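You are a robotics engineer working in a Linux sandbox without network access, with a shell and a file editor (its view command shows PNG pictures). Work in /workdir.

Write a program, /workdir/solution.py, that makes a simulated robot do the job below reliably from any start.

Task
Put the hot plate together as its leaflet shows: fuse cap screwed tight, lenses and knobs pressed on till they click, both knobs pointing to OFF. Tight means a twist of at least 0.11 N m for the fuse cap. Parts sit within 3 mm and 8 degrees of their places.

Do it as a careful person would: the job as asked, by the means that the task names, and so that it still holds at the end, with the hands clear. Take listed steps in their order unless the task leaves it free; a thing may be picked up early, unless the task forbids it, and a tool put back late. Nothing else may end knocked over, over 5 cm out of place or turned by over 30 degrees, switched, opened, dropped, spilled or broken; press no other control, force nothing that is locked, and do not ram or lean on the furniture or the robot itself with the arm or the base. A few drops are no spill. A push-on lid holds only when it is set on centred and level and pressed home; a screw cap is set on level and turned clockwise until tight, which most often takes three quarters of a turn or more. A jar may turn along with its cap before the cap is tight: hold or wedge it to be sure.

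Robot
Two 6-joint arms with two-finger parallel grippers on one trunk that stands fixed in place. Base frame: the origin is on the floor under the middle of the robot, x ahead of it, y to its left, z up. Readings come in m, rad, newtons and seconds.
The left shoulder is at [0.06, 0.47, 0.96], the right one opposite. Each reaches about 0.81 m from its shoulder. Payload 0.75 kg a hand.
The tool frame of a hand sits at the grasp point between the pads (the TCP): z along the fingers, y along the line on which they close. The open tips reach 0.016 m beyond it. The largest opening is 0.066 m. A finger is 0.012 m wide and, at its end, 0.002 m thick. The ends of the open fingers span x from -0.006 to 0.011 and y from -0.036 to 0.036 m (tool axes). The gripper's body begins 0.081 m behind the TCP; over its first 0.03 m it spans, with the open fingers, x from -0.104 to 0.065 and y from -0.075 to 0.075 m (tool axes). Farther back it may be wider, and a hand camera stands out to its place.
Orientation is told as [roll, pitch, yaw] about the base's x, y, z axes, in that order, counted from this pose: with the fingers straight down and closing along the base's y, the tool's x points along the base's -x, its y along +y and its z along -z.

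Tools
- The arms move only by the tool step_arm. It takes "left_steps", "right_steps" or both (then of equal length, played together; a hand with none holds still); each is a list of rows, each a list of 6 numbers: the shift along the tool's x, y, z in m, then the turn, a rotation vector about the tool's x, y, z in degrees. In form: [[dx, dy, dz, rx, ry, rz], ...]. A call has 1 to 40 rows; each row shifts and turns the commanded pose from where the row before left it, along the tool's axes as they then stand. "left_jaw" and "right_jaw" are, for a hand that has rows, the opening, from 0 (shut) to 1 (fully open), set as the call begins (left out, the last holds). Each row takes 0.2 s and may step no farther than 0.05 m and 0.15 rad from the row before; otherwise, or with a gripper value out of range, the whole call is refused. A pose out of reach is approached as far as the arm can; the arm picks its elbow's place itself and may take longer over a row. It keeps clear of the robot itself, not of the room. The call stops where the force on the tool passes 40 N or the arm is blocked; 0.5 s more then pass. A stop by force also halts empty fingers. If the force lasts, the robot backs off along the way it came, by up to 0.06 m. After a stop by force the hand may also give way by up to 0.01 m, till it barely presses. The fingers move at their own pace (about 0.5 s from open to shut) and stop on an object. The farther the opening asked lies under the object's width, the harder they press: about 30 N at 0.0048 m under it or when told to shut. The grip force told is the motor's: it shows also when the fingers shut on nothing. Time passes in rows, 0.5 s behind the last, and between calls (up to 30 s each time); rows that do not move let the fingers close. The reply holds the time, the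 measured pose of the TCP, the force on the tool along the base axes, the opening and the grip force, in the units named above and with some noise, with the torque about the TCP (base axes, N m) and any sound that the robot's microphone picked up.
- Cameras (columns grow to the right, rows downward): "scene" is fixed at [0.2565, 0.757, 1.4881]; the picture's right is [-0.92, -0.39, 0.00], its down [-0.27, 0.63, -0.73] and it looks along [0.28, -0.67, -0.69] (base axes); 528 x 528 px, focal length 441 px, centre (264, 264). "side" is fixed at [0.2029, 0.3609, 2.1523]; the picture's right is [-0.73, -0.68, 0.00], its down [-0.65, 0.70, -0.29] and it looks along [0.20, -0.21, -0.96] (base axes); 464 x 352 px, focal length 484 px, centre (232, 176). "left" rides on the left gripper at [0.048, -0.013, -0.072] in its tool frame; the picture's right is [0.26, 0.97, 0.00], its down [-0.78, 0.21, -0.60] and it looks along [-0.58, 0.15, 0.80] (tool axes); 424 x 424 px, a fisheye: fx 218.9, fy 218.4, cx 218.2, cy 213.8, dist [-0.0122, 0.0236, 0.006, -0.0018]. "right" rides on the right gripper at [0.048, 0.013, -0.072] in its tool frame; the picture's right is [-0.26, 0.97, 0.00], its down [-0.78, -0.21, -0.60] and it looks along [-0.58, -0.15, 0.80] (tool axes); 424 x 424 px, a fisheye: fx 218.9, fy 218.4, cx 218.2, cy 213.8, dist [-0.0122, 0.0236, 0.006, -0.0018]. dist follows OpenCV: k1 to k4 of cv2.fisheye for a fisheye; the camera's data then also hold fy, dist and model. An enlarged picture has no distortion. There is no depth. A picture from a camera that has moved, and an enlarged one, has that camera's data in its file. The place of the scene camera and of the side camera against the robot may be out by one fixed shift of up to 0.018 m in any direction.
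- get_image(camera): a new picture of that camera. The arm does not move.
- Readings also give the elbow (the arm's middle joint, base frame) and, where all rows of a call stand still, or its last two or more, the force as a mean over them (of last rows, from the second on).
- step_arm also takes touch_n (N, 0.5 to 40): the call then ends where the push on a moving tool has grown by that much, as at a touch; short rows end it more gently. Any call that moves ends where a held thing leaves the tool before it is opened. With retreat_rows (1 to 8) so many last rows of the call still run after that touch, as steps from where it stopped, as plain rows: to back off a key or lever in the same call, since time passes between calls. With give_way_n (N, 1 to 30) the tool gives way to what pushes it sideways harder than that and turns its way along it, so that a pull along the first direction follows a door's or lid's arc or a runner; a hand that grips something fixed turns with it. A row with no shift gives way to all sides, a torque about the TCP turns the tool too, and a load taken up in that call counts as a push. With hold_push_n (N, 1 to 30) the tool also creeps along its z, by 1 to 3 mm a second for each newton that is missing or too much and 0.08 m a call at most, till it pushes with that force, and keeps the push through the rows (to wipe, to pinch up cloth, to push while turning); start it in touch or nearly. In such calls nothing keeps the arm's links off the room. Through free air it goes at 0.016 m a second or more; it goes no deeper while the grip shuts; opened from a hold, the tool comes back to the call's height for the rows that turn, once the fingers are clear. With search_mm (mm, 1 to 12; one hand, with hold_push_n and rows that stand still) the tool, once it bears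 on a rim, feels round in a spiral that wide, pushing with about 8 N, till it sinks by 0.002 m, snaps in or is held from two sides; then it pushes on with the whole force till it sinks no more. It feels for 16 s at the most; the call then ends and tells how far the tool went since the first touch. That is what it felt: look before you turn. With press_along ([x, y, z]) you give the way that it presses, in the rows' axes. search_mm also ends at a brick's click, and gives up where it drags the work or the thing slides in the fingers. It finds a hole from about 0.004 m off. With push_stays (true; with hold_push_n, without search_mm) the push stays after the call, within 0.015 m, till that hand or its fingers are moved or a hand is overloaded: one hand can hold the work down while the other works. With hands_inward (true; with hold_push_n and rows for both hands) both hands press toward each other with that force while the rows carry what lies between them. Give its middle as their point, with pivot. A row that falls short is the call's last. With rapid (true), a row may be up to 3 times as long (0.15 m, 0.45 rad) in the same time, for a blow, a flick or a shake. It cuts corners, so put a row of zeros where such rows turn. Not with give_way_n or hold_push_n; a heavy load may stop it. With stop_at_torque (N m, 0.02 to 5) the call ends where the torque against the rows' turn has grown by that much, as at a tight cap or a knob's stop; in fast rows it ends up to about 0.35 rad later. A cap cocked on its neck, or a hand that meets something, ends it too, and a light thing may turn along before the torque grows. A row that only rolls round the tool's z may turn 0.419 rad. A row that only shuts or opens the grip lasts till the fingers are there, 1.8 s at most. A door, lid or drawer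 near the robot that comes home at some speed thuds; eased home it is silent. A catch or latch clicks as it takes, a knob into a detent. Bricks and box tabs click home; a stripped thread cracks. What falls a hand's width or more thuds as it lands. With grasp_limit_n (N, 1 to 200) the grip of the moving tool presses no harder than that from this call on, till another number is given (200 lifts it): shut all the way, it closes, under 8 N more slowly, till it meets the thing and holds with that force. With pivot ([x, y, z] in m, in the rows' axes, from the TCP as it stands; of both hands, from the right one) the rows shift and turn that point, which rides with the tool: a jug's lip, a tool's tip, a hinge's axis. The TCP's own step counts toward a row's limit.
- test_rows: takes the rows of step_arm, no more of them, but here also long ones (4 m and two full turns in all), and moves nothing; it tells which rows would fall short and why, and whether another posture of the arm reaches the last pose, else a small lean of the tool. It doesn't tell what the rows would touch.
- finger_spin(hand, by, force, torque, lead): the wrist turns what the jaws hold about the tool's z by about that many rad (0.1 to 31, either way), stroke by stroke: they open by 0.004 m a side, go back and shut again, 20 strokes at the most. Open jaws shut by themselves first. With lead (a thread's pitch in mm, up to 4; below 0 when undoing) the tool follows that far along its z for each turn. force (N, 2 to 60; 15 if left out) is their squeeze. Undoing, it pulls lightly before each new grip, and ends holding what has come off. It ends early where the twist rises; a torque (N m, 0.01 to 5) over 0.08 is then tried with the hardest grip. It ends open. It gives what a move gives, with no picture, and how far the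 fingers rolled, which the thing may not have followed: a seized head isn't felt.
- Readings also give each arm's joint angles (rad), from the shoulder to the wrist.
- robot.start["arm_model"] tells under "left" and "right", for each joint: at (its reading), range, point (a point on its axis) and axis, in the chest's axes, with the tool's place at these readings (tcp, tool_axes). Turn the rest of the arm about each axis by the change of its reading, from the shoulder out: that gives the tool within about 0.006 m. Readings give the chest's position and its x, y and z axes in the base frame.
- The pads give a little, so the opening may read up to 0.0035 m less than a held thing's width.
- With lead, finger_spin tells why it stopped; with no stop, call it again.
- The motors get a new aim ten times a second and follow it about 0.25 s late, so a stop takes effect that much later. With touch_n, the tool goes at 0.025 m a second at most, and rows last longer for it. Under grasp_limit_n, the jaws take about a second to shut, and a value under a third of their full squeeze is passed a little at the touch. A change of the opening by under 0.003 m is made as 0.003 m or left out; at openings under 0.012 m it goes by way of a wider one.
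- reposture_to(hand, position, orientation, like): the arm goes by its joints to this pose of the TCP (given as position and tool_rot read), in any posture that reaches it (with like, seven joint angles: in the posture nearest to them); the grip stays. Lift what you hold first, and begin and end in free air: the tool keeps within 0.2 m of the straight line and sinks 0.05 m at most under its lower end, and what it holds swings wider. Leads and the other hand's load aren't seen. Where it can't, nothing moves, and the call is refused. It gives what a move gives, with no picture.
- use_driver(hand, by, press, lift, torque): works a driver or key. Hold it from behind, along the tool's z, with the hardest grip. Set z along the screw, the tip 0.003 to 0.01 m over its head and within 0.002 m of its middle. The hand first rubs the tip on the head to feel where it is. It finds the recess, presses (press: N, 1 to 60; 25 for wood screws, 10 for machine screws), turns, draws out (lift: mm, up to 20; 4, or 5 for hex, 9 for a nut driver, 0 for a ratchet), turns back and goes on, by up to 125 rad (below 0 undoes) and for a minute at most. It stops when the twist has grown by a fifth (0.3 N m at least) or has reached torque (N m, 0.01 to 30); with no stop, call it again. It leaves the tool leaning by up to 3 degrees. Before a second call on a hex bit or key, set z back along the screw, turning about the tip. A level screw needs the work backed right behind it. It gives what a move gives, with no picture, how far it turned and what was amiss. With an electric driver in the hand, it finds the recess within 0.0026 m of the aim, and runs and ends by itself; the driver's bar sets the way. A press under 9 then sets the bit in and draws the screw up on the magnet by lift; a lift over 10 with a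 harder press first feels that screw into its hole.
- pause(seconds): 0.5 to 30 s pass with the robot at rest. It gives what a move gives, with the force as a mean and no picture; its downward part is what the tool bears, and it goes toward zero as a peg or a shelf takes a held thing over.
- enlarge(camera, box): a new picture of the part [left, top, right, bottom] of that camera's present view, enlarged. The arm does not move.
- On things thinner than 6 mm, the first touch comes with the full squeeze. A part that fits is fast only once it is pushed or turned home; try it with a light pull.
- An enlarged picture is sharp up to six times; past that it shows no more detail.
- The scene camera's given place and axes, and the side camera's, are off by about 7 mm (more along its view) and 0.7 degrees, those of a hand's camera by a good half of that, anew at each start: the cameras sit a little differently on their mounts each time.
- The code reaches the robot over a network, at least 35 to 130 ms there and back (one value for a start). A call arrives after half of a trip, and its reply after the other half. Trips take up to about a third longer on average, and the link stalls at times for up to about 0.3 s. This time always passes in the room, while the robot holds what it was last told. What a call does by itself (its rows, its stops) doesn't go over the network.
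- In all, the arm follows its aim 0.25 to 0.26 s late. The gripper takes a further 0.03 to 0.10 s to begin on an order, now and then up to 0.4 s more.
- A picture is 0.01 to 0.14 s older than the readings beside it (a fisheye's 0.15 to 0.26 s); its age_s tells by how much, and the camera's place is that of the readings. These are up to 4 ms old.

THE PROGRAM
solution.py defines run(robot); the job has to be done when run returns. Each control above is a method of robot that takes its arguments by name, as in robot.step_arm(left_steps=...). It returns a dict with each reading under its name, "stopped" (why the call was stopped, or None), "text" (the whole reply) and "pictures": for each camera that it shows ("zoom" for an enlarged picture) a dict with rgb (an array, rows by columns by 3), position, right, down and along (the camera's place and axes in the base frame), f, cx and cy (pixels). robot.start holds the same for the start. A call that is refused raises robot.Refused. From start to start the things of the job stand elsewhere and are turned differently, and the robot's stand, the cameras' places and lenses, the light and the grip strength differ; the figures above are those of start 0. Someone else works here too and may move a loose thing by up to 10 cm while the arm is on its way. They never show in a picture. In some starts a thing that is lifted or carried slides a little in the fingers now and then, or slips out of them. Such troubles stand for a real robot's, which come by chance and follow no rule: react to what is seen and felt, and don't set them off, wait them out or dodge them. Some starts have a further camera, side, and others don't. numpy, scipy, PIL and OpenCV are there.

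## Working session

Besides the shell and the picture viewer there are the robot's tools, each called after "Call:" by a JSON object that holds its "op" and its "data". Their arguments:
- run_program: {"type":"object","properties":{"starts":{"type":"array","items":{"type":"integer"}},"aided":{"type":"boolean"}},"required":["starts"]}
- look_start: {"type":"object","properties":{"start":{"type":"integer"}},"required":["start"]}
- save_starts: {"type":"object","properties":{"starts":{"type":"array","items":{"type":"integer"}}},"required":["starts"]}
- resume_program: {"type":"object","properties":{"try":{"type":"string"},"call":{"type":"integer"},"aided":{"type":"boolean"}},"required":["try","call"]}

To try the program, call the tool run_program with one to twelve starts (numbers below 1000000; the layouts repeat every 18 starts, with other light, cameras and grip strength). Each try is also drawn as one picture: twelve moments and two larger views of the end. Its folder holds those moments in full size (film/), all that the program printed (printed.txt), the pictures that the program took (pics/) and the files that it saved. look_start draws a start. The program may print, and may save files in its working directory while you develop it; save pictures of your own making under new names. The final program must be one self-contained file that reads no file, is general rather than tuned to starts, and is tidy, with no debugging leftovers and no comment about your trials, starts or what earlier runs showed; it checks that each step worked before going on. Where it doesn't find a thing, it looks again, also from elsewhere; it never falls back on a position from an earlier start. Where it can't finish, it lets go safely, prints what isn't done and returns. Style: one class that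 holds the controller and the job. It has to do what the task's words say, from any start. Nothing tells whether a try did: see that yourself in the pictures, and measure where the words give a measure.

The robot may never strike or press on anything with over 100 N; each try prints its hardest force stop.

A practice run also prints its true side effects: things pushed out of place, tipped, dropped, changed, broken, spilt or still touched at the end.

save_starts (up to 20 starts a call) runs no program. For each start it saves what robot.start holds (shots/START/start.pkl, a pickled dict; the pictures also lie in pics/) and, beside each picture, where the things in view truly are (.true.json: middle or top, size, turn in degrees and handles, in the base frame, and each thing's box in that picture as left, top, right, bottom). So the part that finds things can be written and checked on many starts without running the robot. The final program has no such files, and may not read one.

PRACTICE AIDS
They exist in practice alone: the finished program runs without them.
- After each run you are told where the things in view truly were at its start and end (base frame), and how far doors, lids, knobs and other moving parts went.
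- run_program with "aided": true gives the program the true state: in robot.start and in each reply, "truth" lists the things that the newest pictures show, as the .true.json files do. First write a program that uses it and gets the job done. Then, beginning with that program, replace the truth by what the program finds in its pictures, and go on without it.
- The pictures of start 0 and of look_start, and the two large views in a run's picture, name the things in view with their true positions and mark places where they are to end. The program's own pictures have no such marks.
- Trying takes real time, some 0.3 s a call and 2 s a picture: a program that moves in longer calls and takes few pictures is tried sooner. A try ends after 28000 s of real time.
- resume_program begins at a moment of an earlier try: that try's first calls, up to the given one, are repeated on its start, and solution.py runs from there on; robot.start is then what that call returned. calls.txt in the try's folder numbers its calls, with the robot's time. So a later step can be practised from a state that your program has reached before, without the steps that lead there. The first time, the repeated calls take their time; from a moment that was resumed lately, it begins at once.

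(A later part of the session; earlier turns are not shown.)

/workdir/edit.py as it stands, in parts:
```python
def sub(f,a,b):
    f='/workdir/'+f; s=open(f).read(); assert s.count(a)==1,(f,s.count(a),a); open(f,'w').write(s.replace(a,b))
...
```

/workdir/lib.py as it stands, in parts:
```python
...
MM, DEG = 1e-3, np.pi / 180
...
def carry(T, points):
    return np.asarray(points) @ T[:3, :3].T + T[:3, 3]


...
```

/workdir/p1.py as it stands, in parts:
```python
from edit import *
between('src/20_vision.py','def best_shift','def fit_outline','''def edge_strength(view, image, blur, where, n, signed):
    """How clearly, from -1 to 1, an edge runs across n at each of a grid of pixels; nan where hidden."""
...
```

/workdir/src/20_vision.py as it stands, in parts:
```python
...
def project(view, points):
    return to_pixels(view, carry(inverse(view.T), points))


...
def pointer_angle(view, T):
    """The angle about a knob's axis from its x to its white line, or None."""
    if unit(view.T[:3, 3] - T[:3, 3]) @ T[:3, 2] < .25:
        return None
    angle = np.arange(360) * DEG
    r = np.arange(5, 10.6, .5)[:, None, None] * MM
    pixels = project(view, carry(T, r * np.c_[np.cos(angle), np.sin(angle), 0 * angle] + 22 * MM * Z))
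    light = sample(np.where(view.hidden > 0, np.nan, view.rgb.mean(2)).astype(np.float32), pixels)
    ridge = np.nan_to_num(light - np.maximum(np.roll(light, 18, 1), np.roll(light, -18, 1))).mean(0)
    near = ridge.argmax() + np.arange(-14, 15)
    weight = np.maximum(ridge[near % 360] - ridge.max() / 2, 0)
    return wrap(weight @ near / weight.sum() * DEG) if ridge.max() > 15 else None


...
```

```bash
cd /workdir; cat src/60_job.py src/90_run.py dev.py full.py b.py o.sh
```

```text
    # ---------------------------------------------------------------- the job

    def check_seat(self, hand, part, seat):
        """Looks at a part that ought to be at its seat."""
        self.set_opening(hand, max(self.opening(hand), part.shape.width + 14 * MM))
        view = self.close_look(hand, part, 8 * MM)
        starts = self.plate() @ np.array([part.T, pose(seat[:3, 3], seat[:3, :3] if part.shape.large else part.T[:3, :3])])
        fit = max((self.fit_part(view, part.shape, T, spread_of(T, pose(T[:3, 3]), 1.5, (2, 2, 3))) for T in starts),
                  key=lambda fit: fit.merit)
        self.note(part, fit)
        if fit.share < .4 or part.shape.kind == 'knob' and fit.pointer is None or not self.at_seat(part, seat):
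            self.check_place(hand, part)

    def at_seat(self, part, seat):
        miss = gap(part.T, seat)
        return (np.linalg.norm(miss[:2]) < 2.6 * MM and -8 * MM < miss[2] < 3 * MM and part.T[2, 2] > np.cos(6 * DEG)
                and (part.shape.kind != 'element' or abs(miss[5]) < 6 * DEG))

    def next_action(self, part, seat, entry):
        """Does the next thing that a part needs, and looks at the outcome. Tells whether it needed nothing."""
        kind = part.shape.kind
        fast = part.tight or kind in ('lens', 'knob') and self.snapped()
        if not part.merit:
            self.search(part)
        if not (self.at_seat(part, seat) or fast and np.linalg.norm(gap(part.T, seat)[:3]) < 12 * MM):
            self.sounds, part.turned, part.tight = [], 0., False
            hop = self.next_hop(part, seat)
            self.move(hop, entry if hop.final else 0.)
            if not hop.final:
                return False
            hand = hop.hand
        elif kind in ('lens', 'knob') and not fast:
            hand = self.press_home(part, seat)
        elif kind == 'cap' and not part.tight and part.turned < MOST_TURN:
            hand = self.screw_tight(part, seat)
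        elif kind == 'cap' and not part.tight and part.T[2, 3] > seat[2, 3] - 2 * MM:
            raise Failure('the fuse cap turns without drawing down')
        elif kind == 'knob' and abs(np.arctan2(part.T[1, 0], part.T[0, 0])) > 4 * DEG:
            hand = self.turn_to_off(part, seat)
        else:
            return True
        self.check_seat(hand, part, seat)
        return False

    def back_off(self):
        """Brings the hands out of whatever went wrong, and sets down what they hold."""
        for hand, arm in self.arms.items():
            if not arm.parked:
                if arm.held and self.snapped():
                    self.let_go(hand)
                self.lift(hand, 25 * MM)
            if arm.held:
                self.put_aside(hand)

    def mount(self, name, seat, entry):
        part = max((part for part in self.parts if part.name == name and not part.done),
                   key=lambda part: (part.merit > 0, part.T[1, 3]))
        self.sounds, reason, troubled = [], 'it took too many tries', False
        for _ in range(16):
            try:
                if troubled:
                    self.back_off()
                troubled, part.done = False, self.next_action(part, seat, entry)
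            except Setback as setback:
                troubled, reason = True, setback
                print(f'{name}: {setback}')
            if part.done:
                return
        raise Failure(f'{name}: {reason}')

    def withdraw(self):
        """Sets down what the hands hold and takes them clear of the work."""
        for hand, arm in self.arms.items():
            for action in (self.back_off, lambda: self.park(hand)):
                try:
                    if not arm.parked:
                        action()
                except (Setback, self.robot.Refused) as setback:
                    print(f'{hand} hand: {setback}')

    def run(self):
        try:
            self.survey()
            for name, place, entry in STEPS:
                self.mount(name, pose(place), entry)
            print('The hot plate is put together.')
        except (Setback, Failure, self.robot.Refused) as reason:
            print(f'Stopped ({reason}). Not done:', ', '.join(part.name for part in self.parts if not part.done))
        self.withdraw()


def run(robot):
    Job(robot).run()


# ---- dev hooks
import pickle, time
np.set_printoptions(precision=3, suppress=True, linewidth=200)
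LOG = []
def _wrap():
    om = Job.match_plate
    def match_plate(self, view, *a):
        m = om(self, view, *a)
        if m.agree > getattr(view, 'match', [-1])[0]: view.match = (m.agree, m.seen, np.round(m.step[:3] / MM, 1).tolist(), np.round(m.step[3:] / DEG, 2).tolist())
        return m
    Job.match_plate = match_plate
    omv = globals()['make_view']
    def mv(p):
        v = omv(p); v.raw = p; return v
    globals()['make_view'] = mv
    op = Job.picture
    def picture(self, hand, *a, **k):
        v = op(self, hand, *a, **k)
        e = dict(view=v, hand=hand, opening=self.opening(hand), tag=getattr(self, 'tag', ''), clock=self.reading['clock'],
                 q={h: a.q.copy() for h, a in self.arms.items()}, state=self.state.copy(), cov=self.cov.astype(np.float32), mounted=[p.name for p in self.parts if p.done], parts=[(p.name,p.T.copy(),p.merit,p.done) for p in self.parts], truth=self.reading.get('truth'))
        v.index = len(LOG); LOG.append(e)
        if len(LOG) > 12: pack(LOG[-12])
        return v
    Job.picture = picture
    ol = Job.look
    def look(self, hand, *a, **k):
        v = ol(self, hand, *a, **k); LOG[-1].update(after=self.state.copy(), tools={h: self.tool(h) for h in HANDS}, plate=self.plate())
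        if getattr(self, 'verbose', 0): print('look', v.index, hand, v.match)
        return v
    Job.look = look
_wrap()
def pack(e):
    if 'view' in e:
        v = e.pop('view'); e['raw'] = dict(v.raw); e['raw']['rgb'] = cv2.imencode('.png', v.raw['rgb'])[1]; e['T'] = v.T; e['match'] = getattr(v, 'match', None)
        e['hidden'] = np.packbits(v.hidden > 0)
def save_log(job):
    import resource
    for e in LOG: pack(e)
    out = LOG; print('peak MB', resource.getrusage(resource.RUSAGE_SELF).ru_maxrss // 1024, 'cpu', round(time.process_time()))
    pickle.dump(dict(log=out, calls=CALLS, start=dict(job.robot.start), state=job.state, cov=job.cov), open('log.pkl', 'wb'))
import builtins, traceback
_out = open('out.txt', 'w')
def print(*a, **k):
    builtins.print(*a, file=_out, flush=True, **k)
def run(robot):
    j = Job(robot)
    try: body(j)
    except Exception:
        print(traceback.format_exc()); builtins.print('CRASH', traceback.format_exc()[-300:])
    finally: save_log(j)
TRUTH = {}
def _truth():
    ot = Job.take_reading
    def take_reading(self, reply):
        ot(self, reply); note_truth(reply)
    Job.take_reading = take_reading
_truth()
def note_truth(reply):
    t = reply.get('truth')
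    if t:
        t = t['things'] if isinstance(t, dict) else t
        for n in {x['name'] for x in t}:
            new = [x for x in t if x['name'] == n]
            if len(new) >= len(TRUTH.get(n, [])): TRUTH[n] = new
def truth(j, name, k=0, fresh=False):
    """(foot position in the filter's frame, yaw, tilt)"""
    if fresh: note_truth(j.robot.get_image(camera='scene'))
    if not TRUTH: note_truth(j.robot.start)
    P = TRUTH['hot plate'][0]; x = sorted(TRUTH[name], key=lambda x: -x['centre'][1])[k]
    o = np.array([P['centre'][0], P['centre'][1], .812])
    return carry(j.plate(), np.array([x['centre'][0], x['centre'][1], x['foot_top_z'][0]]) - o), (x['yaw'] + 90) * DEG + j.state[3], x['tilt'], x
def bearing(j, h, p): d = np.asarray(p) - j.arms[h].shoulder; return np.arctan2(d[1], d[0])
def survey(j, hands=tuple(HANDS), full=True):
    note_truth(j.robot.start)
    for h in hands:
        s = HANDS[h]
        j.travel(h, leaning([.40, .14 * s, 1.05], -25 * DEG * s, 15 * DEG), rest=1); j.tag = 'first'
        if h == hands[0]: print('plate', j.find_plate(j.picture(h)), j.state[:4])
        else: j.look(h)
        j.tag = 'survey'; P = j.plate()
        for x, y, z, hd, tl in ((-.2, .1, .13, 5, 15), (-.2, .3, .16, 0, 15), (-.06, .3, .16, -20, 25), (-.1, .16, .12, -80, 20)):
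            j.travel(h, P @ leaning([x, y * s, z], hd * DEG * s, tl * DEG), rest=1); j.look(h)
        j.travel(h, P @ leaning([-.09, .05 * s, .045], -45 * s * DEG, 25 * DEG), rest=1, opening=.033); j.look(h); j.tag = 'tips'
        a = j.arms[h]; b = j.state[a.seat].copy(); print(h, 'fingers', j.match_fingers(h), b * 1e3, j.state[a.seat] * 1e3)
    j.tag = ''
NAMES = {'large chrome bowl': 'large bowl', 'small chrome bowl': 'small bowl', 'large heating element': 'large element', 'small heating element': 'small element', 'cartridge fuse': 'fuse', 'fuse cap': 'fuse cap', 'red lamp lens': 'red lens', 'green lamp lens': 'green lens', 'control knob': 'knob'}
def true_parts(j):
    P = TRUTH['hot plate'][0]['centre']; o = np.array([P[0] - .0012, P[1], .812]); parts = []
    for n, xs in TRUTH.items():
        if n in NAMES:
            for x in xs:
                s = j.shapes[NAMES[n]]; R = pose(turn=(x['yaw'] + 90) * DEG * Z) @ pose(turn=(x['tilt'] if x['tilt'] > 60 else 0) * DEG * X)
                c = (s.hull.max(0) + s.hull.min(0)) / 2 if s.kind != 'element' else np.array([.0167, 0, .018])
                parts.append(Record(name=NAMES[n], shape=s, T=pose(np.array(x['centre']) - o) @ R @ pose(-c), done=False, true=x))
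    return parts
def say_truth(j, name):
    note_truth(j.robot.get_image(camera='scene'))
    P = TRUTH['hot plate'][0]['centre']; o = np.array([P[0] - .0012, P[1], .812])
    for n, xs in TRUTH.items():
        if NAMES.get(n) == name:
            for x in [x for x in xs if x['foot_top_z'][1] > .8] or xs: print('   TRUE', name, ((np.array(x['centre']) - o) * 1e3).round(1), 'foot', round((x['foot_top_z'][0] - .812) * 1e3, 1), 'top', round((x['foot_top_z'][1] - .812) * 1e3, 1), 'yaw', x['yaw'] + 90, 'tilt', x['tilt'], {k: v for k, v in x.items() if k not in ('name', 'centre', 'size', 'yaw', 'tilt', 'foot_top_z', 'box')})
def mm(g): return np.r_[g[:3] / MM, g[3:] / DEG].round(1)
def _fits():
    def mark(self, view, shape, f, T=None):
        if hasattr(view, 'index'):
            e = LOG[view.index]; name = [n for n, s in self.shapes.items() if s is shape][0]
            if f.merit >= e.get('best', -9): e['best'] = f.merit; e['marks'] = [(project(view, part_edges(shape, f.T, view)[0]), (0, 255, 0) if f.sure else (255, 0, 255))]; e['note'] = f'{name} {f.share:.2f}'
            e.setdefault('fits', []).append(dict(name=name, start=T, T=f.T, tool=self.tool(view.hand), plate=self.plate(), held=self.arms[view.hand].held is not None))
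            return name
    of, ob = Job.fit_part, Job.best_fit
    def fit_part(self, view, shape, T, prior):
        f = of(self, view, shape, T, prior)
        if not getattr(self, 'inbest', 0):
            mark(self, view, shape, f, T)
            if getattr(self, 'fitverbose', 0): print(f'    fit #{view.index} {f.share:.2f}', *mm(gap(f.T, T)))
            self.lastfits = getattr(self, 'lastfits', [])[-20:] + [(view.index, f)]
        return f
    def best_fit(self, view, shape, middle, expected=None):
        self.inbest = 1; f = ob(self, view, shape, middle, expected); self.inbest = 0; name = mark(self, view, shape, f, expected); T = inverse(self.plate()) @ f.T
        if f.sure or expected is not None: print(f'    best #{view.index} {name} {f.sure} s{f.share:.2f} m{f.merit:.2f}', (T[:3, 3] / MM).round(0), 'tilt %.0f' % (np.arccos(np.clip(T[2, 2], -1, 1)) / DEG), *(mm(gap(f.T, expected))[:3] if expected is not None else []))
        return f
    Job.fit_part, Job.best_fit = fit_part, best_fit
_fits()
def _steps():
    def wrap_(name, before=None, after=None):
        o = getattr(Job, name)
        def f(self, *a, **k):
            if before: before(self, *a)
            r = o(self, *a, **k)
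            if after: after(self, r, *a)
            return r
        setattr(Job, name, f)
    def start(j, name, seat, entry): j.tag = name; print('=====', name, 't', round(j.reading['clock']), 'call', len(CALLS))
    def end(j, r, name, seat, entry):
        if TRUTH: say_truth(j, name)
    tilt = lambda T: round(np.arccos(min(1, -T[2, 2])) / DEG)
    wrap_('mount', start, end)
    wrap_('next_hop', None, lambda j, h, *a: print('  hop', h.hand, f'cost {h.cost:.1f}', 'final' if h.final else (h.goal[:3, 3] / MM).round(), 'tilt', tilt(h.part.T @ h.grasp), '>', tilt(h.goal @ h.grasp)))
    def bestshare(j): k = j.lastfits[-1][0]; return f'#{k} s{max((f for i, f in j.lastfits if i == k), key=lambda f: f.merit).share:.2f}'
    def grip_after(j, r, h, *a):
        part = j.arms[h].held; g = gap(inverse(j.plate()) @ j.place_of(part), inverse(j.plate()) @ j.p1); print('  grip', bestshare(j), *mm(g))
    wrap_('check_grip', lambda j, h, *a: setattr(j, 'p1', j.place_of(j.arms[h].held)), grip_after)
    wrap_('take', None, lambda j, r, h: print('  taken', bestshare(j), round(j.opening(h.hand) / MM, 1), j.reading[h.hand + '_finger_force']))
    wrap_('lower', None, lambda j, r, h, goal, grip, e: print('  lowered', *mm(gap(j.tool(h) @ grip, goal))[:3], 'F', j.reading[h + '_contact_force'][2]))
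    wrap_('press', lambda j, h, p, *a: setattr(j, 'p0', (len(CALLS), carry(j.tool(h), p))), lambda j, r, h, p, *a: print('  pressed', j.snapped(), 'n', len(CALLS) - j.p0[0], 'drift', ((carry(j.tool(h), p) - j.p0[1]) / MM).round(1), 'F', j.reading[h + '_contact_force'][2], j.sounds))
    wrap_('stroke', None, lambda j, r, h, part, poses, s, *a: print(f' |{s:.0f}N', *[f'{t * 100:.0f}' for t in r], end=''))
    wrap_('check_seat', None, lambda j, r, h, part, seat: print('  seat', bestshare(j), *mm(gap(part.T, seat)), j.sounds))
    wrap_('work_in', lambda j, *a: setattr(j, 'p0', len(CALLS)), lambda j, r, h, goal: print('  worked in', len(CALLS) - j.p0, *mm(gap(j.place_of(j.arms[h].held), j.plate() @ goal))))
    wrap_('find_plate', None, lambda j, r, v: print('  find_plate', v.index, r))
    wrap_('settle', lambda j, *a: setattr(j, 's0', len(CALLS)), lambda j, r, *a: len(CALLS) - j.s0 > 5 and print('    slow settle', len(CALLS) - j.s0, 'call', len(CALLS)))
    wrap_('match_fingers', None, lambda j, r, h: print('  fingers', h, r))
    wrap_('search', lambda j, p: print('  search', p.name))
    wrap_('look', None, lambda j, v, *a: v.match[0] > .65 * v.match[1] or v.match[1] < 45 or print(f'    unanchored #{v.index}', v.match[:2]))
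    wrap_('survey', None, lambda j, r: print('surveyed', *[f'{p.name} {(p.T[:3, 3] / MM).round().astype(int).tolist()} m{p.merit:.1f};' for p in j.parts]))
    op = Job.play
    def play(self, hand, *a, **k):
        r = op(self, hand, *a, **k)
        if not r: print('    STOP call', len(CALLS), self.reading['stopped'], [k for k in self.reading if 'reach' in k])
        return r
    Job.play = play
_steps()
CALLS = []; LIMIT = [1100, 900]
def _calls():
    ot = Job.take_reading
    def take_reading(self, reply):
        ot(self, reply)
        if len(CALLS) > LIMIT[0] or time.process_time() > LIMIT[1]: raise RuntimeError('dev limit')
        CALLS.append(dict(tag=getattr(self, 'tag', ''), reply={k: v for k, v in reply.items() if k not in ('pictures', 'truth')}, **{h: (a.aim.copy(), a.q.copy()) for h, a in self.arms.items()}))
    Job.take_reading = take_reading
_calls()
def body(j): j.run()
# brief log: b.py run  -> one line per step, full text only for troubled steps
import sys,glob,re
for run in sorted(glob.glob(f'runs/{sys.argv[1]}*')):
    t=open(run+'/out.txt').read(); blocks=re.split(r'(?m)^(?======)',t); print('#####',run, 'unfound:',re.findall(r'(\w+ ?\w*) \[[^\]]*\] m0\.0',blocks[0]), 'Traceback' in blocks[0] and blocks[0][-600:] or '')
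    for b in blocks[1:]:
        L=[re.sub(r' +',' ',l).replace(' {}','') for l in b.strip().split('\n')]
        bad=[l for l in L if re.match(r'[a-zS][\w ]*[:(]',l) or 'STOP' in l or 'Traceback' in l]
        n=lambda w: sum(l.startswith(' '+w) for l in L)
        if (bad or n('hop')>1 or n('lowered')>2 or n('seat')>2) and len(sys.argv)<3 or len(sys.argv)>2 and sys.argv[2] in L[0]:
            out=[]; 
            for l in L:
                if not out or l!=out[-1]: out.append(l)
            print('\n'.join(l[:130] for l in out[:45]))
        else:
            print(L[0][6:], 'hops',n('hop'),'low',n('lowered'),'slow',n('slow'),'|',*[l[l.index('final'):] for l in L if 'final' in l][-1:], *re.findall(r'\|\d+N[-\d ]+',b), *[l for l in L if 'pressed' in l and 'False' in l], *bad[:3], L[-1] if 'TRUE' not in L[-1] else '')
#!/bin/bash
# o.sh run [from-pattern]
sed -n "/${2:-=====}/,\$p" runs/$1*/out.txt | sed 's/   */ /g; s/ {}$//' | cut -c1-150
```

```bash
cd /workdir; python3 t36.py | tail -50; python3 b.py 029 | cut -c1-170 | head -150
```

```text
[[ 1.   3.   1.3  0.4 -0.3  1.3  1.9  2.6  3.2  0.6  1.8  0.4]
 [-1.  -1.  -1.4  0.  -0.4 -1.4 -1.4 -1.3 -1.3 -1.7 -1.2  1.1]
 [ 1.   4.   1.5  0.4 -0.1  1.5  2.2  2.8  3.6  0.2  2.5  0.5]
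 [-1.  -4.  -1.6 -0.2 -0.4 -1.6 -1.9 -2.3 -2.8 -0.7 -2.   0.8]
 [ 1.   3.   2.1  0.4  0.1  2.2  2.7  3.3  3.9  1.8  2.3  0.1]
 [-1.  -1.  -0.6 -0.1 -0.2 -0.5 -0.7 -0.8 -1.  -0.4 -0.6  0.5]
 [ 1.   4.   3.1  0.4 -0.4  3.2  3.7  4.4  5.   2.9  3.3  0.1]
 [-1.  -2.  -2.1 -0.2 -0.4 -2.1 -2.6 -2.9 -3.3 -2.  -2.1  0.6]
 [ 1.   2.   1.8 -0.  -0.3  1.9  1.8  1.8  1.8  1.9  1.8  0.1]
 [-1.  -2.  -1.5 -0.4 -0.  -1.5 -2.1 -2.9 -3.4 -1.3 -1.7  0.4]
 [ 1.   2.  -0.2  0.3 -0.4 -0.2  0.4  1.   1.5 -0.8  0.2  0.5]
 [-1.  -2.  -2.  -0.5 -0.  -2.  -2.7 -3.6 -4.3 -1.8 -2.1  0.5]
 [ 1.   0.   0.2  0.3 -0.4  0.1  0.6  1.   1.5 -0.   0.2  0.1]
 [-1.  -5.  -3.2 -0.3 -0.3 -3.2 -3.7 -4.2 -4.6 -2.6 -3.8  1. ]
 [ 1.   2.   2.7  0.2 -0.4  2.7  3.   3.3  3.6  2.8  2.6  0.4]
 [-1.  -2.  -0.8 -0.5 -0.5 -0.9 -1.6 -2.4 -3.3 -0.3 -1.1  0.7]
 [ 1.   2.   0.8  0.5 -0.7  0.9  1.7  2.6  3.5  0.3  1.1  0.4]
 [-1.   2.   0.2  0.4 -0.8  0.3  0.9  1.6  2.2 -0.1  0.4 -0.1]
 [ 1.   1.  -1.8  0.4 -0.1 -1.9 -1.1 -0.3  0.5 -2.7 -1.  -0.1]
 [-1.  -2.  -1.4 -0.2 -0.4 -1.4 -1.7 -2.1 -2.5 -0.9 -1.6  0.3]
 [ 1.  -2.  -3.1  0.2 -0.4 -3.1 -2.8 -2.5 -2.2 -3.4 -2.9  0. ]
 [-1.  -3.  -2.  -0.1 -0.4 -2.1 -2.3 -2.4 -2.5 -1.6 -2.3  0.2]
 [ 1.   2.   1.9  0.2 -0.4  1.9  2.3  2.7  3.1  1.8  2.   0.3]
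 [-1.  -1.  -0.8 -0.2 -0.4 -0.8 -1.2 -1.6 -2.  -0.6 -0.9  0.4]
 [ 1.  -4.  -2.8 -0.2 -0.4 -2.9 -3.2 -3.6 -4.  -2.4 -3.1  0.1]
 [-1.   0.   0.  -0.  -0.3 -0.  -0.1 -0.1 -0.2  0.1 -0.  -0. ]
 [ 1.   1.  -0.7  0.4 -0.5 -0.6  0.   0.7  1.3 -1.  -0.3  0.2]
 [-1.  -1.  -1.2 -0.2 -0.4 -1.2 -1.6 -2.  -2.5 -1.  -1.3  0.9]]
rms [1.267 0.942 0.805 0.986 1.747 0.962] signed [-0.659 -0.281  0.097  0.485 -0.967 -0.468]
##### runs/029_start103 unfound: [] 
===== large bowl t 176 call 17
 hop left cost 0.1 final tilt 0 > 0
 best #34 large bowl True s0.66 m2.24 [-136. 343. -61.] tilt 0 -3.9 27.5 -0.8
large bowl: it lies otherwise than was thought
 hop left cost 0.2 final tilt 0 > 0
 best #35 large bowl True s0.74 m2.42 [-136. 345. -60.] tilt 0 0.4 3.0 0.7
 taken #36 s0.66 3.4 25.6
 grip #37 s0.83 0.3 -3.7 -1.4 -0.9 0.2 -1.7
 grip #38 s0.86 -0.1 0.1 0.6 0.0 0.1 -0.0
 lowered 0.7 -0.5 1.5 F 3.5
 seat #39 s0.84 -0.2 0.5 -0.0 0.2 -0.2 -9.8 []
small bowl t 214 call 43 hops 1 low 1 slow 0 | final tilt 5 > 5  seat #44 s0.87 -0.5 0.0 0.1 -0.2 0.2 39.7 []
large element t 250 call 71 hops 1 low 1 slow 0 | final tilt 15 > 15  seat #50 s0.56 -0.5 -0.1 1.2 0.1 -0.1 -0.6 []
small element t 282 call 94 hops 1 low 1 slow 0 | final tilt 10 > 10  seat #56 s0.61 0.8 0.1 0.4 0.1 -0.2 0.1 []
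fuse t 321 call 126 hops 1 low 1 slow 0 | final tilt 4 > 5  seat #65 s0.77 -0.0 -0.0 0.0 0.1 -0.3 0.3 []
fuse cap t 363 call 159 hops 1 low 1 slow 0 | final tilt 15 > 15 |0N -1 -4 4 5  |22N -1 -6 1 4  |22N -1 -2 -0 6  |22N -4 2 1 2  |22N -7 -1 -0 8  |22N -2 -3 3 4  |22N 1 1 
red lens t 569 call 269 hops 1 low 1 slow 0 | final tilt 0 > 0  seat #96 s0.98 -0.1 0.2 0.6 -0.0 0.2 -41.2 ['snap']
green lens t 607 call 301 hops 1 low 1 slow 0 | final tilt 5 > 5  seat #105 s0.94 -0.1 0.2 0.3 -0.1 -0.1 -19.7 ['snap']
red lens t 652 call 336 hops 1 low 1 slow 0 | final tilt 5 > 5  seat #114 s0.97 -0.1 0.0 0.5 -0.2 0.0 40.1 ['snap']
knob t 685 call 362 hops 1 low 1 slow 0 | final tilt 0 > 0  pressed True n 4 drift [-0.1 0.3 -1.4] F 18.8 ['snap']
##### runs/029_start104 unfound: [] 
large bowl t 239 call 17 hops 1 low 1 slow 0 | final tilt 5 > 5  seat #44 s0.73 0.1 -0.3 0.2 -0.1 -0.3 39.9 []
small bowl t 277 call 48 hops 1 low 1 slow 0 | final tilt 10 > 10  seat #49 s0.80 0.2 1.1 0.0 -0.1 0.1 70.2 []
large element t 321 call 86 hops 1 low 1 slow 0 | final tilt 20 > 20  seat #55 s0.58 -0.8 -0.2 0.4 0.2 -0.1 -0.1 []
small element t 362 call 119 hops 1 low 1 slow 0 | final tilt 20 > 20  seat #61 s0.73 0.7 -1.1 0.5 0.1 -0.1 0.4 []
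fuse t 403 call 152 hops 1 low 1 slow 0 | final tilt 15 > 15  seat #70 s0.69 0.7 0.4 0.6 0.1 0.2 -0.1 []
fuse cap t 443 call 184 hops 1 low 1 slow 0 | final tilt 20 > 20 |0N 2 -1 4 3  |22N -2 -8 -1 6  |22N 2 -5 -5 11  |22N 4 -8 -8 1  |22N -2 -5 -2 7  |22N 2 -3 3 6  |22N -2 -
red lens t 668 call 312 hops 1 low 1 slow 0 | final tilt 10 > 10  seat #100 s0.94 -0.5 0.6 -0.2 0.0 0.3 -20.1 ['snap']
green lens t 704 call 342 hops 1 low 1 slow 0 | final tilt 10 > 10  seat #109 s0.98 -0.3 -0.1 0.5 -0.0 0.3 39.7 ['snap']
===== red lens t 752 call 370
 hop right cost 18.3 [-100. -312. -52.] tilt 50 > 40
 best #111 red lens True s0.99 m2.67 [-232. -127. -56.] tilt 180 0.4 -0.2 0.3
 taken #112 s0.93 14.9 31.6
 grip #114 s0.97 -0.0 0.3 -0.1 0.5 0.1 0.4
 grip #116 s0.89 0.0 -0.0 0.0 0.1 0.1 -0.2
 grip #118 s0.92 0.0 -0.0 -0.0 -0.0 -0.1 -0.0
 lowered 0.7 -0.0 -0.9 F 9.9
 hop right cost 10.5 [-173. -104. -52.] tilt 0 > 0
 best #120 red lens True s0.88 m2.50 [-106. -316. -52.] tilt 90 -0.4 -0.7 1.0
 taken #121 s0.88 14.9 32.1
 grip #123 s0.87 -0.1 0.1 0.6 0.0 0.0 -0.3
 grip #125 s0.94 -0.0 -0.1 0.1 0.0 0.1 -0.0
 lowered 0.6 0.3 0.2 F 7.4
 hop right cost 6.2 final tilt 55 > 35
 unanchored #126 (54, 91)
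 best #127 red lens True s0.93 m2.40 [-175. -103. -53.] tilt 90 -2.6 0.9 -1.4
 taken #128 s0.85 14.9 31.9
 grip #130 s0.70 -1.0 -0.4 -1.5 2.0 6.4 -0.6
 grip #132 s0.70 0.2 0.0 -0.4 0.2 0.4 -0.0
 lowered -0.1 1.1 -0.6 F 13.6
 pressed True n 3 drift [ 0.3 -1.7 -0.8] F 15.1 ['snap']
 seat #134 s0.95 0.6 -0.5 0.3 -2.3 -2.0 1.5 ['snap']
knob t 895 call 434 hops 1 low 1 slow 0 | final tilt 0 > 0  seat #143 s0.61 0.0 -0.0 0.1 -0.3 -0.1 0.6 ['snap']
knob t 949 call 465 hops 1 low 1 slow 0 | final tilt 0 > 0 The hot plate is put together.
##### runs/029_start106 unfound: [] 
===== large bowl t 204 call 17
 hop left cost 0.1 final tilt 0 > 0
 best #37 large bowl False s0.35 m1.62 [-142. 339. -59.] tilt 1 10.0 27.4 0.5
large bowl: it is not where it was
 search large bowl
 best #38 large bowl True s0.64 m2.23 [-139. 340. -60.] tilt 0
 hop left cost 0.1 final tilt 0 > 0
 best #39 large bowl True s0.79 m2.37 [-139. 338. -60.] tilt 0 -0.1 -2.5 0.0
 taken #40 s0.75 3.4 26.2
 grip #41 s0.75 -5.7 1.1 0.4 0.4 0.7 -3.9
 grip #42 s0.74 -0.2 0.1 -0.5 0.2 0.2 -0.0
 slow settle 8 call 40
 lowered 1.1 -0.8 1.8 F 4.3
 seat #43 s0.77 0.7 -0.5 1.1 0.4 -0.3 -20.0 []
small bowl t 274 call 55 hops 1 low 1 slow 0 | final tilt 0 > 0  seat #48 s0.67 -0.1 0.0 0.1 -0.4 0.6 39.6 []
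large element t 314 call 86 hops 1 low 1 slow 0 | final tilt 10 > 10  seat #54 s0.57 -0.3 -0.3 0.2 0.1 -0.3 0.5 []
small element t 354 call 117 hops 1 low 1 slow 0 | final tilt 10 > 10  seat #60 s0.59 0.7 -2.4 0.5 0.2 -0.0 1.1 []
fuse t 396 call 150 hops 1 low 1 slow 1 | final tilt 5 > 5  seat #69 s0.60 0.6 0.5 -0.0 -0.3 -0.2 10.2 []
fuse cap t 442 call 187 hops 1 low 2 slow 0 | final tilt 10 > 10 |0N -2  |22N -2 -0 5 -3  |22N -0 2 -1 -0  |22N 1 -4 -0 0  |22N -2 1 -1 -3  |22N 5 -2 1 4  |22N 5 -2 -0 5 
red lens t 657 call 314 hops 1 low 1 slow 0 | final tilt 0 > 0  seat #103 s0.89 0.7 0.2 0.6 0.1 0.3 20.5 ['snap']
green lens t 706 call 344 hops 1 low 1 slow 0 | final tilt 5 > 5  seat #112 s0.95 0.0 0.1 -0.3 -0.0 0.4 29.3 ['snap']
red lens t 755 call 371 hops 1 low 1 slow 0 | final tilt 10 > 10  seat #121 s0.98 -0.3 0.3 0.3 -0.2 0.1 20.0 ['snap']
knob t 804 call 403 hops 1 low 1 slow 0 | final tilt 1 > 0  seat #130 s0.68 -0.1 -0.1 0.5 0.3 0.3 3.9 ['snap']
knob t 854 call 429 hops 1 low 1 slow 1 | final tilt 0 > 0 The hot plate is put together.
##### runs/029_start107 unfound: [] 
large bowl t 190 call 17 hops 1 low 1 slow 0 | final tilt 5 > 5  seat #41 s0.83 1.4 0.4 0.1 -0.2 0.0 29.8 []
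small bowl t 226 call 44 hops 1 low 1 slow 0 | final tilt 0 > 0  seat #46 s0.83 -0.3 0.4 1.6 0.1 0.4 10.3 []
===== large element t 260 call 69
 hop left cost 1.2 final tilt 20 > 20
 best #47 large element True s0.80 m1.62 [ 29. 315. -60.] tilt 0 -1.4 -0.1 -0.6
 taken #48 s0.70 24.8 27.1
 grip #49 s0.77 -0.1 0.0 0.0 0.1 0.2 -0.1
 grip #50 s0.76 0.5 0.6 0.2 0.0 -0.0 0.4
 lowered 1.1 -1.8 0.4 F 9.0
 grip #51 s0.63 0.1 0.0 -0.0 0.2 0.0 1.7
 lowered 0.0 -1.4 0.0 F 5.4
 grip #52 s0.67 -0.1 0.1 0.1 0.2 0.3 1.2
 lowered -0.5 -0.9 0.7 F 1.7
 grip #53 s0.65 0.1 -0.2 0.2 -0.3 -0.3 0.2
 worked in 8 0.2 -1.3 0.9 -0.5 -0.5 1.7
 seat #54 s0.63 0.8 -0.4 0.4 0.1 -0.3 0.9 []
===== small element t 305 call 104
 hop right cost 0.5 final tilt 5 > 5
 best #55 small element True s0.73 m1.33 [ 55. -321. -58.] tilt 0 0.2 2.1 1.5
 taken #56 s0.83 25.1 26.9
 grip #57 s0.64 0.3 1.1 -0.3 0.6 -0.2 -0.2
 grip #58 s0.52 -0.0 -0.2 -0.0 -0.3 0.2 -0.3
small element: the hand does not get to its place
 lowered 2.2 -0.1 0.8 F 1.6
 hop right cost 1.0 final tilt 4 > 5
 best #59 small element True s0.70 m1.39 [ 56. -322. -58.] tilt 0 -1.7 -1.2 -1.3
 taken #60 s0.79 24.8 27.1
 grip #61 s0.70 -1.7 1.2 -0.6 0.9 2.0 2.0
 grip #62 s0.69 0.1 0.3 0.4 -0.4 0.1 -0.3
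 lowered 0.0 -0.2 0.9 F 4.0
 grip #63 s0.71 -0.5 -0.0 -0.4 0.1 0.1 0.6
 worked in 0 0.1 -0.8 0.6 0.1 0.1 0.5
 seat #64 s0.68 1.0 1.0 0.4 -0.2 0.2 -0.2 []
fuse t 400 call 169 hops 1 low 1 slow 0 | final tilt 5 > 5  seat #75 s0.77 0.1 1.2 0.1 0.2 -0.6 -99.9 []
fuse cap t 439 call 199 hops 1 low 1 slow 0 | final tilt 5 > 5 |0N -1 -2 3 3  |22N -0 -2 5 8  |22N -4 -3 1 10  |22N 1 -4 8 7  |22N -3 -6 4 4  |22N -6 -0 5 6  |22N 1 -3 6 
red lens t 632 call 301 hops 1 low 1 slow 0 | final tilt 0 > 0  seat #106 s0.95 1.5 0.4 0.8 -0.1 0.1 19.8 ['snap']
===== green lens t 677 call 332
 hop right cost 18.9 [-176. -247. -52.] tilt 35 > 55
 best #108 green lens True s1.00 m2.60 [-213. -5. -60.] tilt 0 1.5 3.9 -16.7
green lens: it lies otherwise than was thought
 hop right cost 0.0 final tilt 0 > 0
 best #110 green lens True s0.98 m2.51 [-214. -5. -60.] tilt 0 -0.8 0.0 0.2
 taken #111 s0.91 14.6 27.2
 grip #113 s0.80 0.6 -0.4 -0.5 0.0 -0.1 -0.3
 grip #115 s0.80 -0.3 0.0 -0.1 -0.1 -0.1 -0.0
 lowered 0.5 0.6 1.2 F 10.4
 pressed True n 4 drift [-0.2 -0.4 -1.2] F 14.8 ['snap']
 seat #117 s0.92 0.3 0.0 0.1 -0.2 0.2 -10.7 ['snap']
===== red lens t 742 call 368
 hop right cost 11.2 [ -46. -387. -52.] tilt 10 > 10
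 best #119 red lens True s0.65 m2.14 [-217. 31. -65.] tilt 90 -0.2 3.9 -0.7
 taken #120 s0.88 14.9 26.8
 grip #122 s0.57 0.1 -0.3 0.3 0.7 0.4 0.2
 grip #124 s0.67 -0.0 0.1 0.0 0.1 0.1 -0.0
 lowered 0.1 -0.5 1.9 F 12.5
 hop right cost 6.6 final tilt 50 > 40
 best #126 red lens True s0.81 m2.32 [ -45. -390. -51.] tilt 90 0.9 -2.2 -1.3
 taken #127 s0.97 14.6 27.2
 grip #129 s0.85 -0.5 -1.5 -0.3 0.0 -0.0 0.3
 grip #131 s0.97 -0.2 -0.3 -0.4 -0.2 0.1 0.0
 lowered 0.0 0.5 2.8 F 7.3
 pressed True n 2 drift [ 0.1 -0.3 -1.3] F 16.9 ['snap']
 seat #133 s0.98 0.2 0.1 1.4 0.0 -0.6 -48.7 ['snap']
knob t 822 call 411 hops 1 low 1 slow 0 | final tilt 0 > 0  seat #142 s0.69 0.4 0.2 0.4 -0.1 -0.2 1.9 ['snap']
===== knob t 875 call 439
 hop right cost 0.4 final tilt 0 > 0
 best #144 knob False s0.38 m1.05 [-215. -195. -41.] tilt 89 -15.5 5.4 19.0
knob: it is not where it was
 search knob
```

```bash
cd /workdir; cp -r src tmp/src_ctx8; cat edit.py; python3 - <<'E'
from edit import *
sub('src/20_vision.py', """    r = np.arange(5, 10.6, .5)[:, None, None] * MM
    pixels = project(view, carry(T, r * np.c_[np.cos(angle), np.sin(angle), 0 * angle] + 22 * MM * Z))""",
"""    r = np.arange(6, 11, .5)[:, None, None] * MM
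    pixels = project(view, carry(T, r * np.c_[np.cos(angle), np.sin(angle), 0 * angle] + 22.35 * MM * Z))""")
sub('src/60_job.py', "> 4 * DEG:\n            hand = self.turn_to_off", "> 4 * DEG:\n            hand = self.turn_to_off")
E
awk 'length>120{print FILENAME": "FNR": "length}' src/*.py
```

```text
def sub(f,a,b):
    f='/workdir/'+f; s=open(f).read(); assert s.count(a)==1,(f,s.count(a),a); open(f,'w').write(s.replace(a,b))
def between(f,a,b,new):
    f='/workdir/'+f; s=open(f).read(); i=s.index(a); k=s.index(b,i+1) if b else len(s); open(f,'w').write(s[:i]+new+s[k:])
src/15_shapes.py: 48: 125
src/15_shapes.py: 51: 124
src/15_shapes.py: 60: 124
src/15_shapes.py: 114: 121
src/15_shapes.py: 168: 126
src/15_shapes.py: 196: 126
src/20_vision.py: 282: 122
src/30_robot.py: 276: 127
src/35_find.py: 11: 122
src/40_plan.py: 31: 125
src/40_plan.py: 100: 124
src/50_handle.py: 11: 125
src/50_handle.py: 243: 122
src/50_handle.py: 253: 125
src/60_job.py: 8: 123
```

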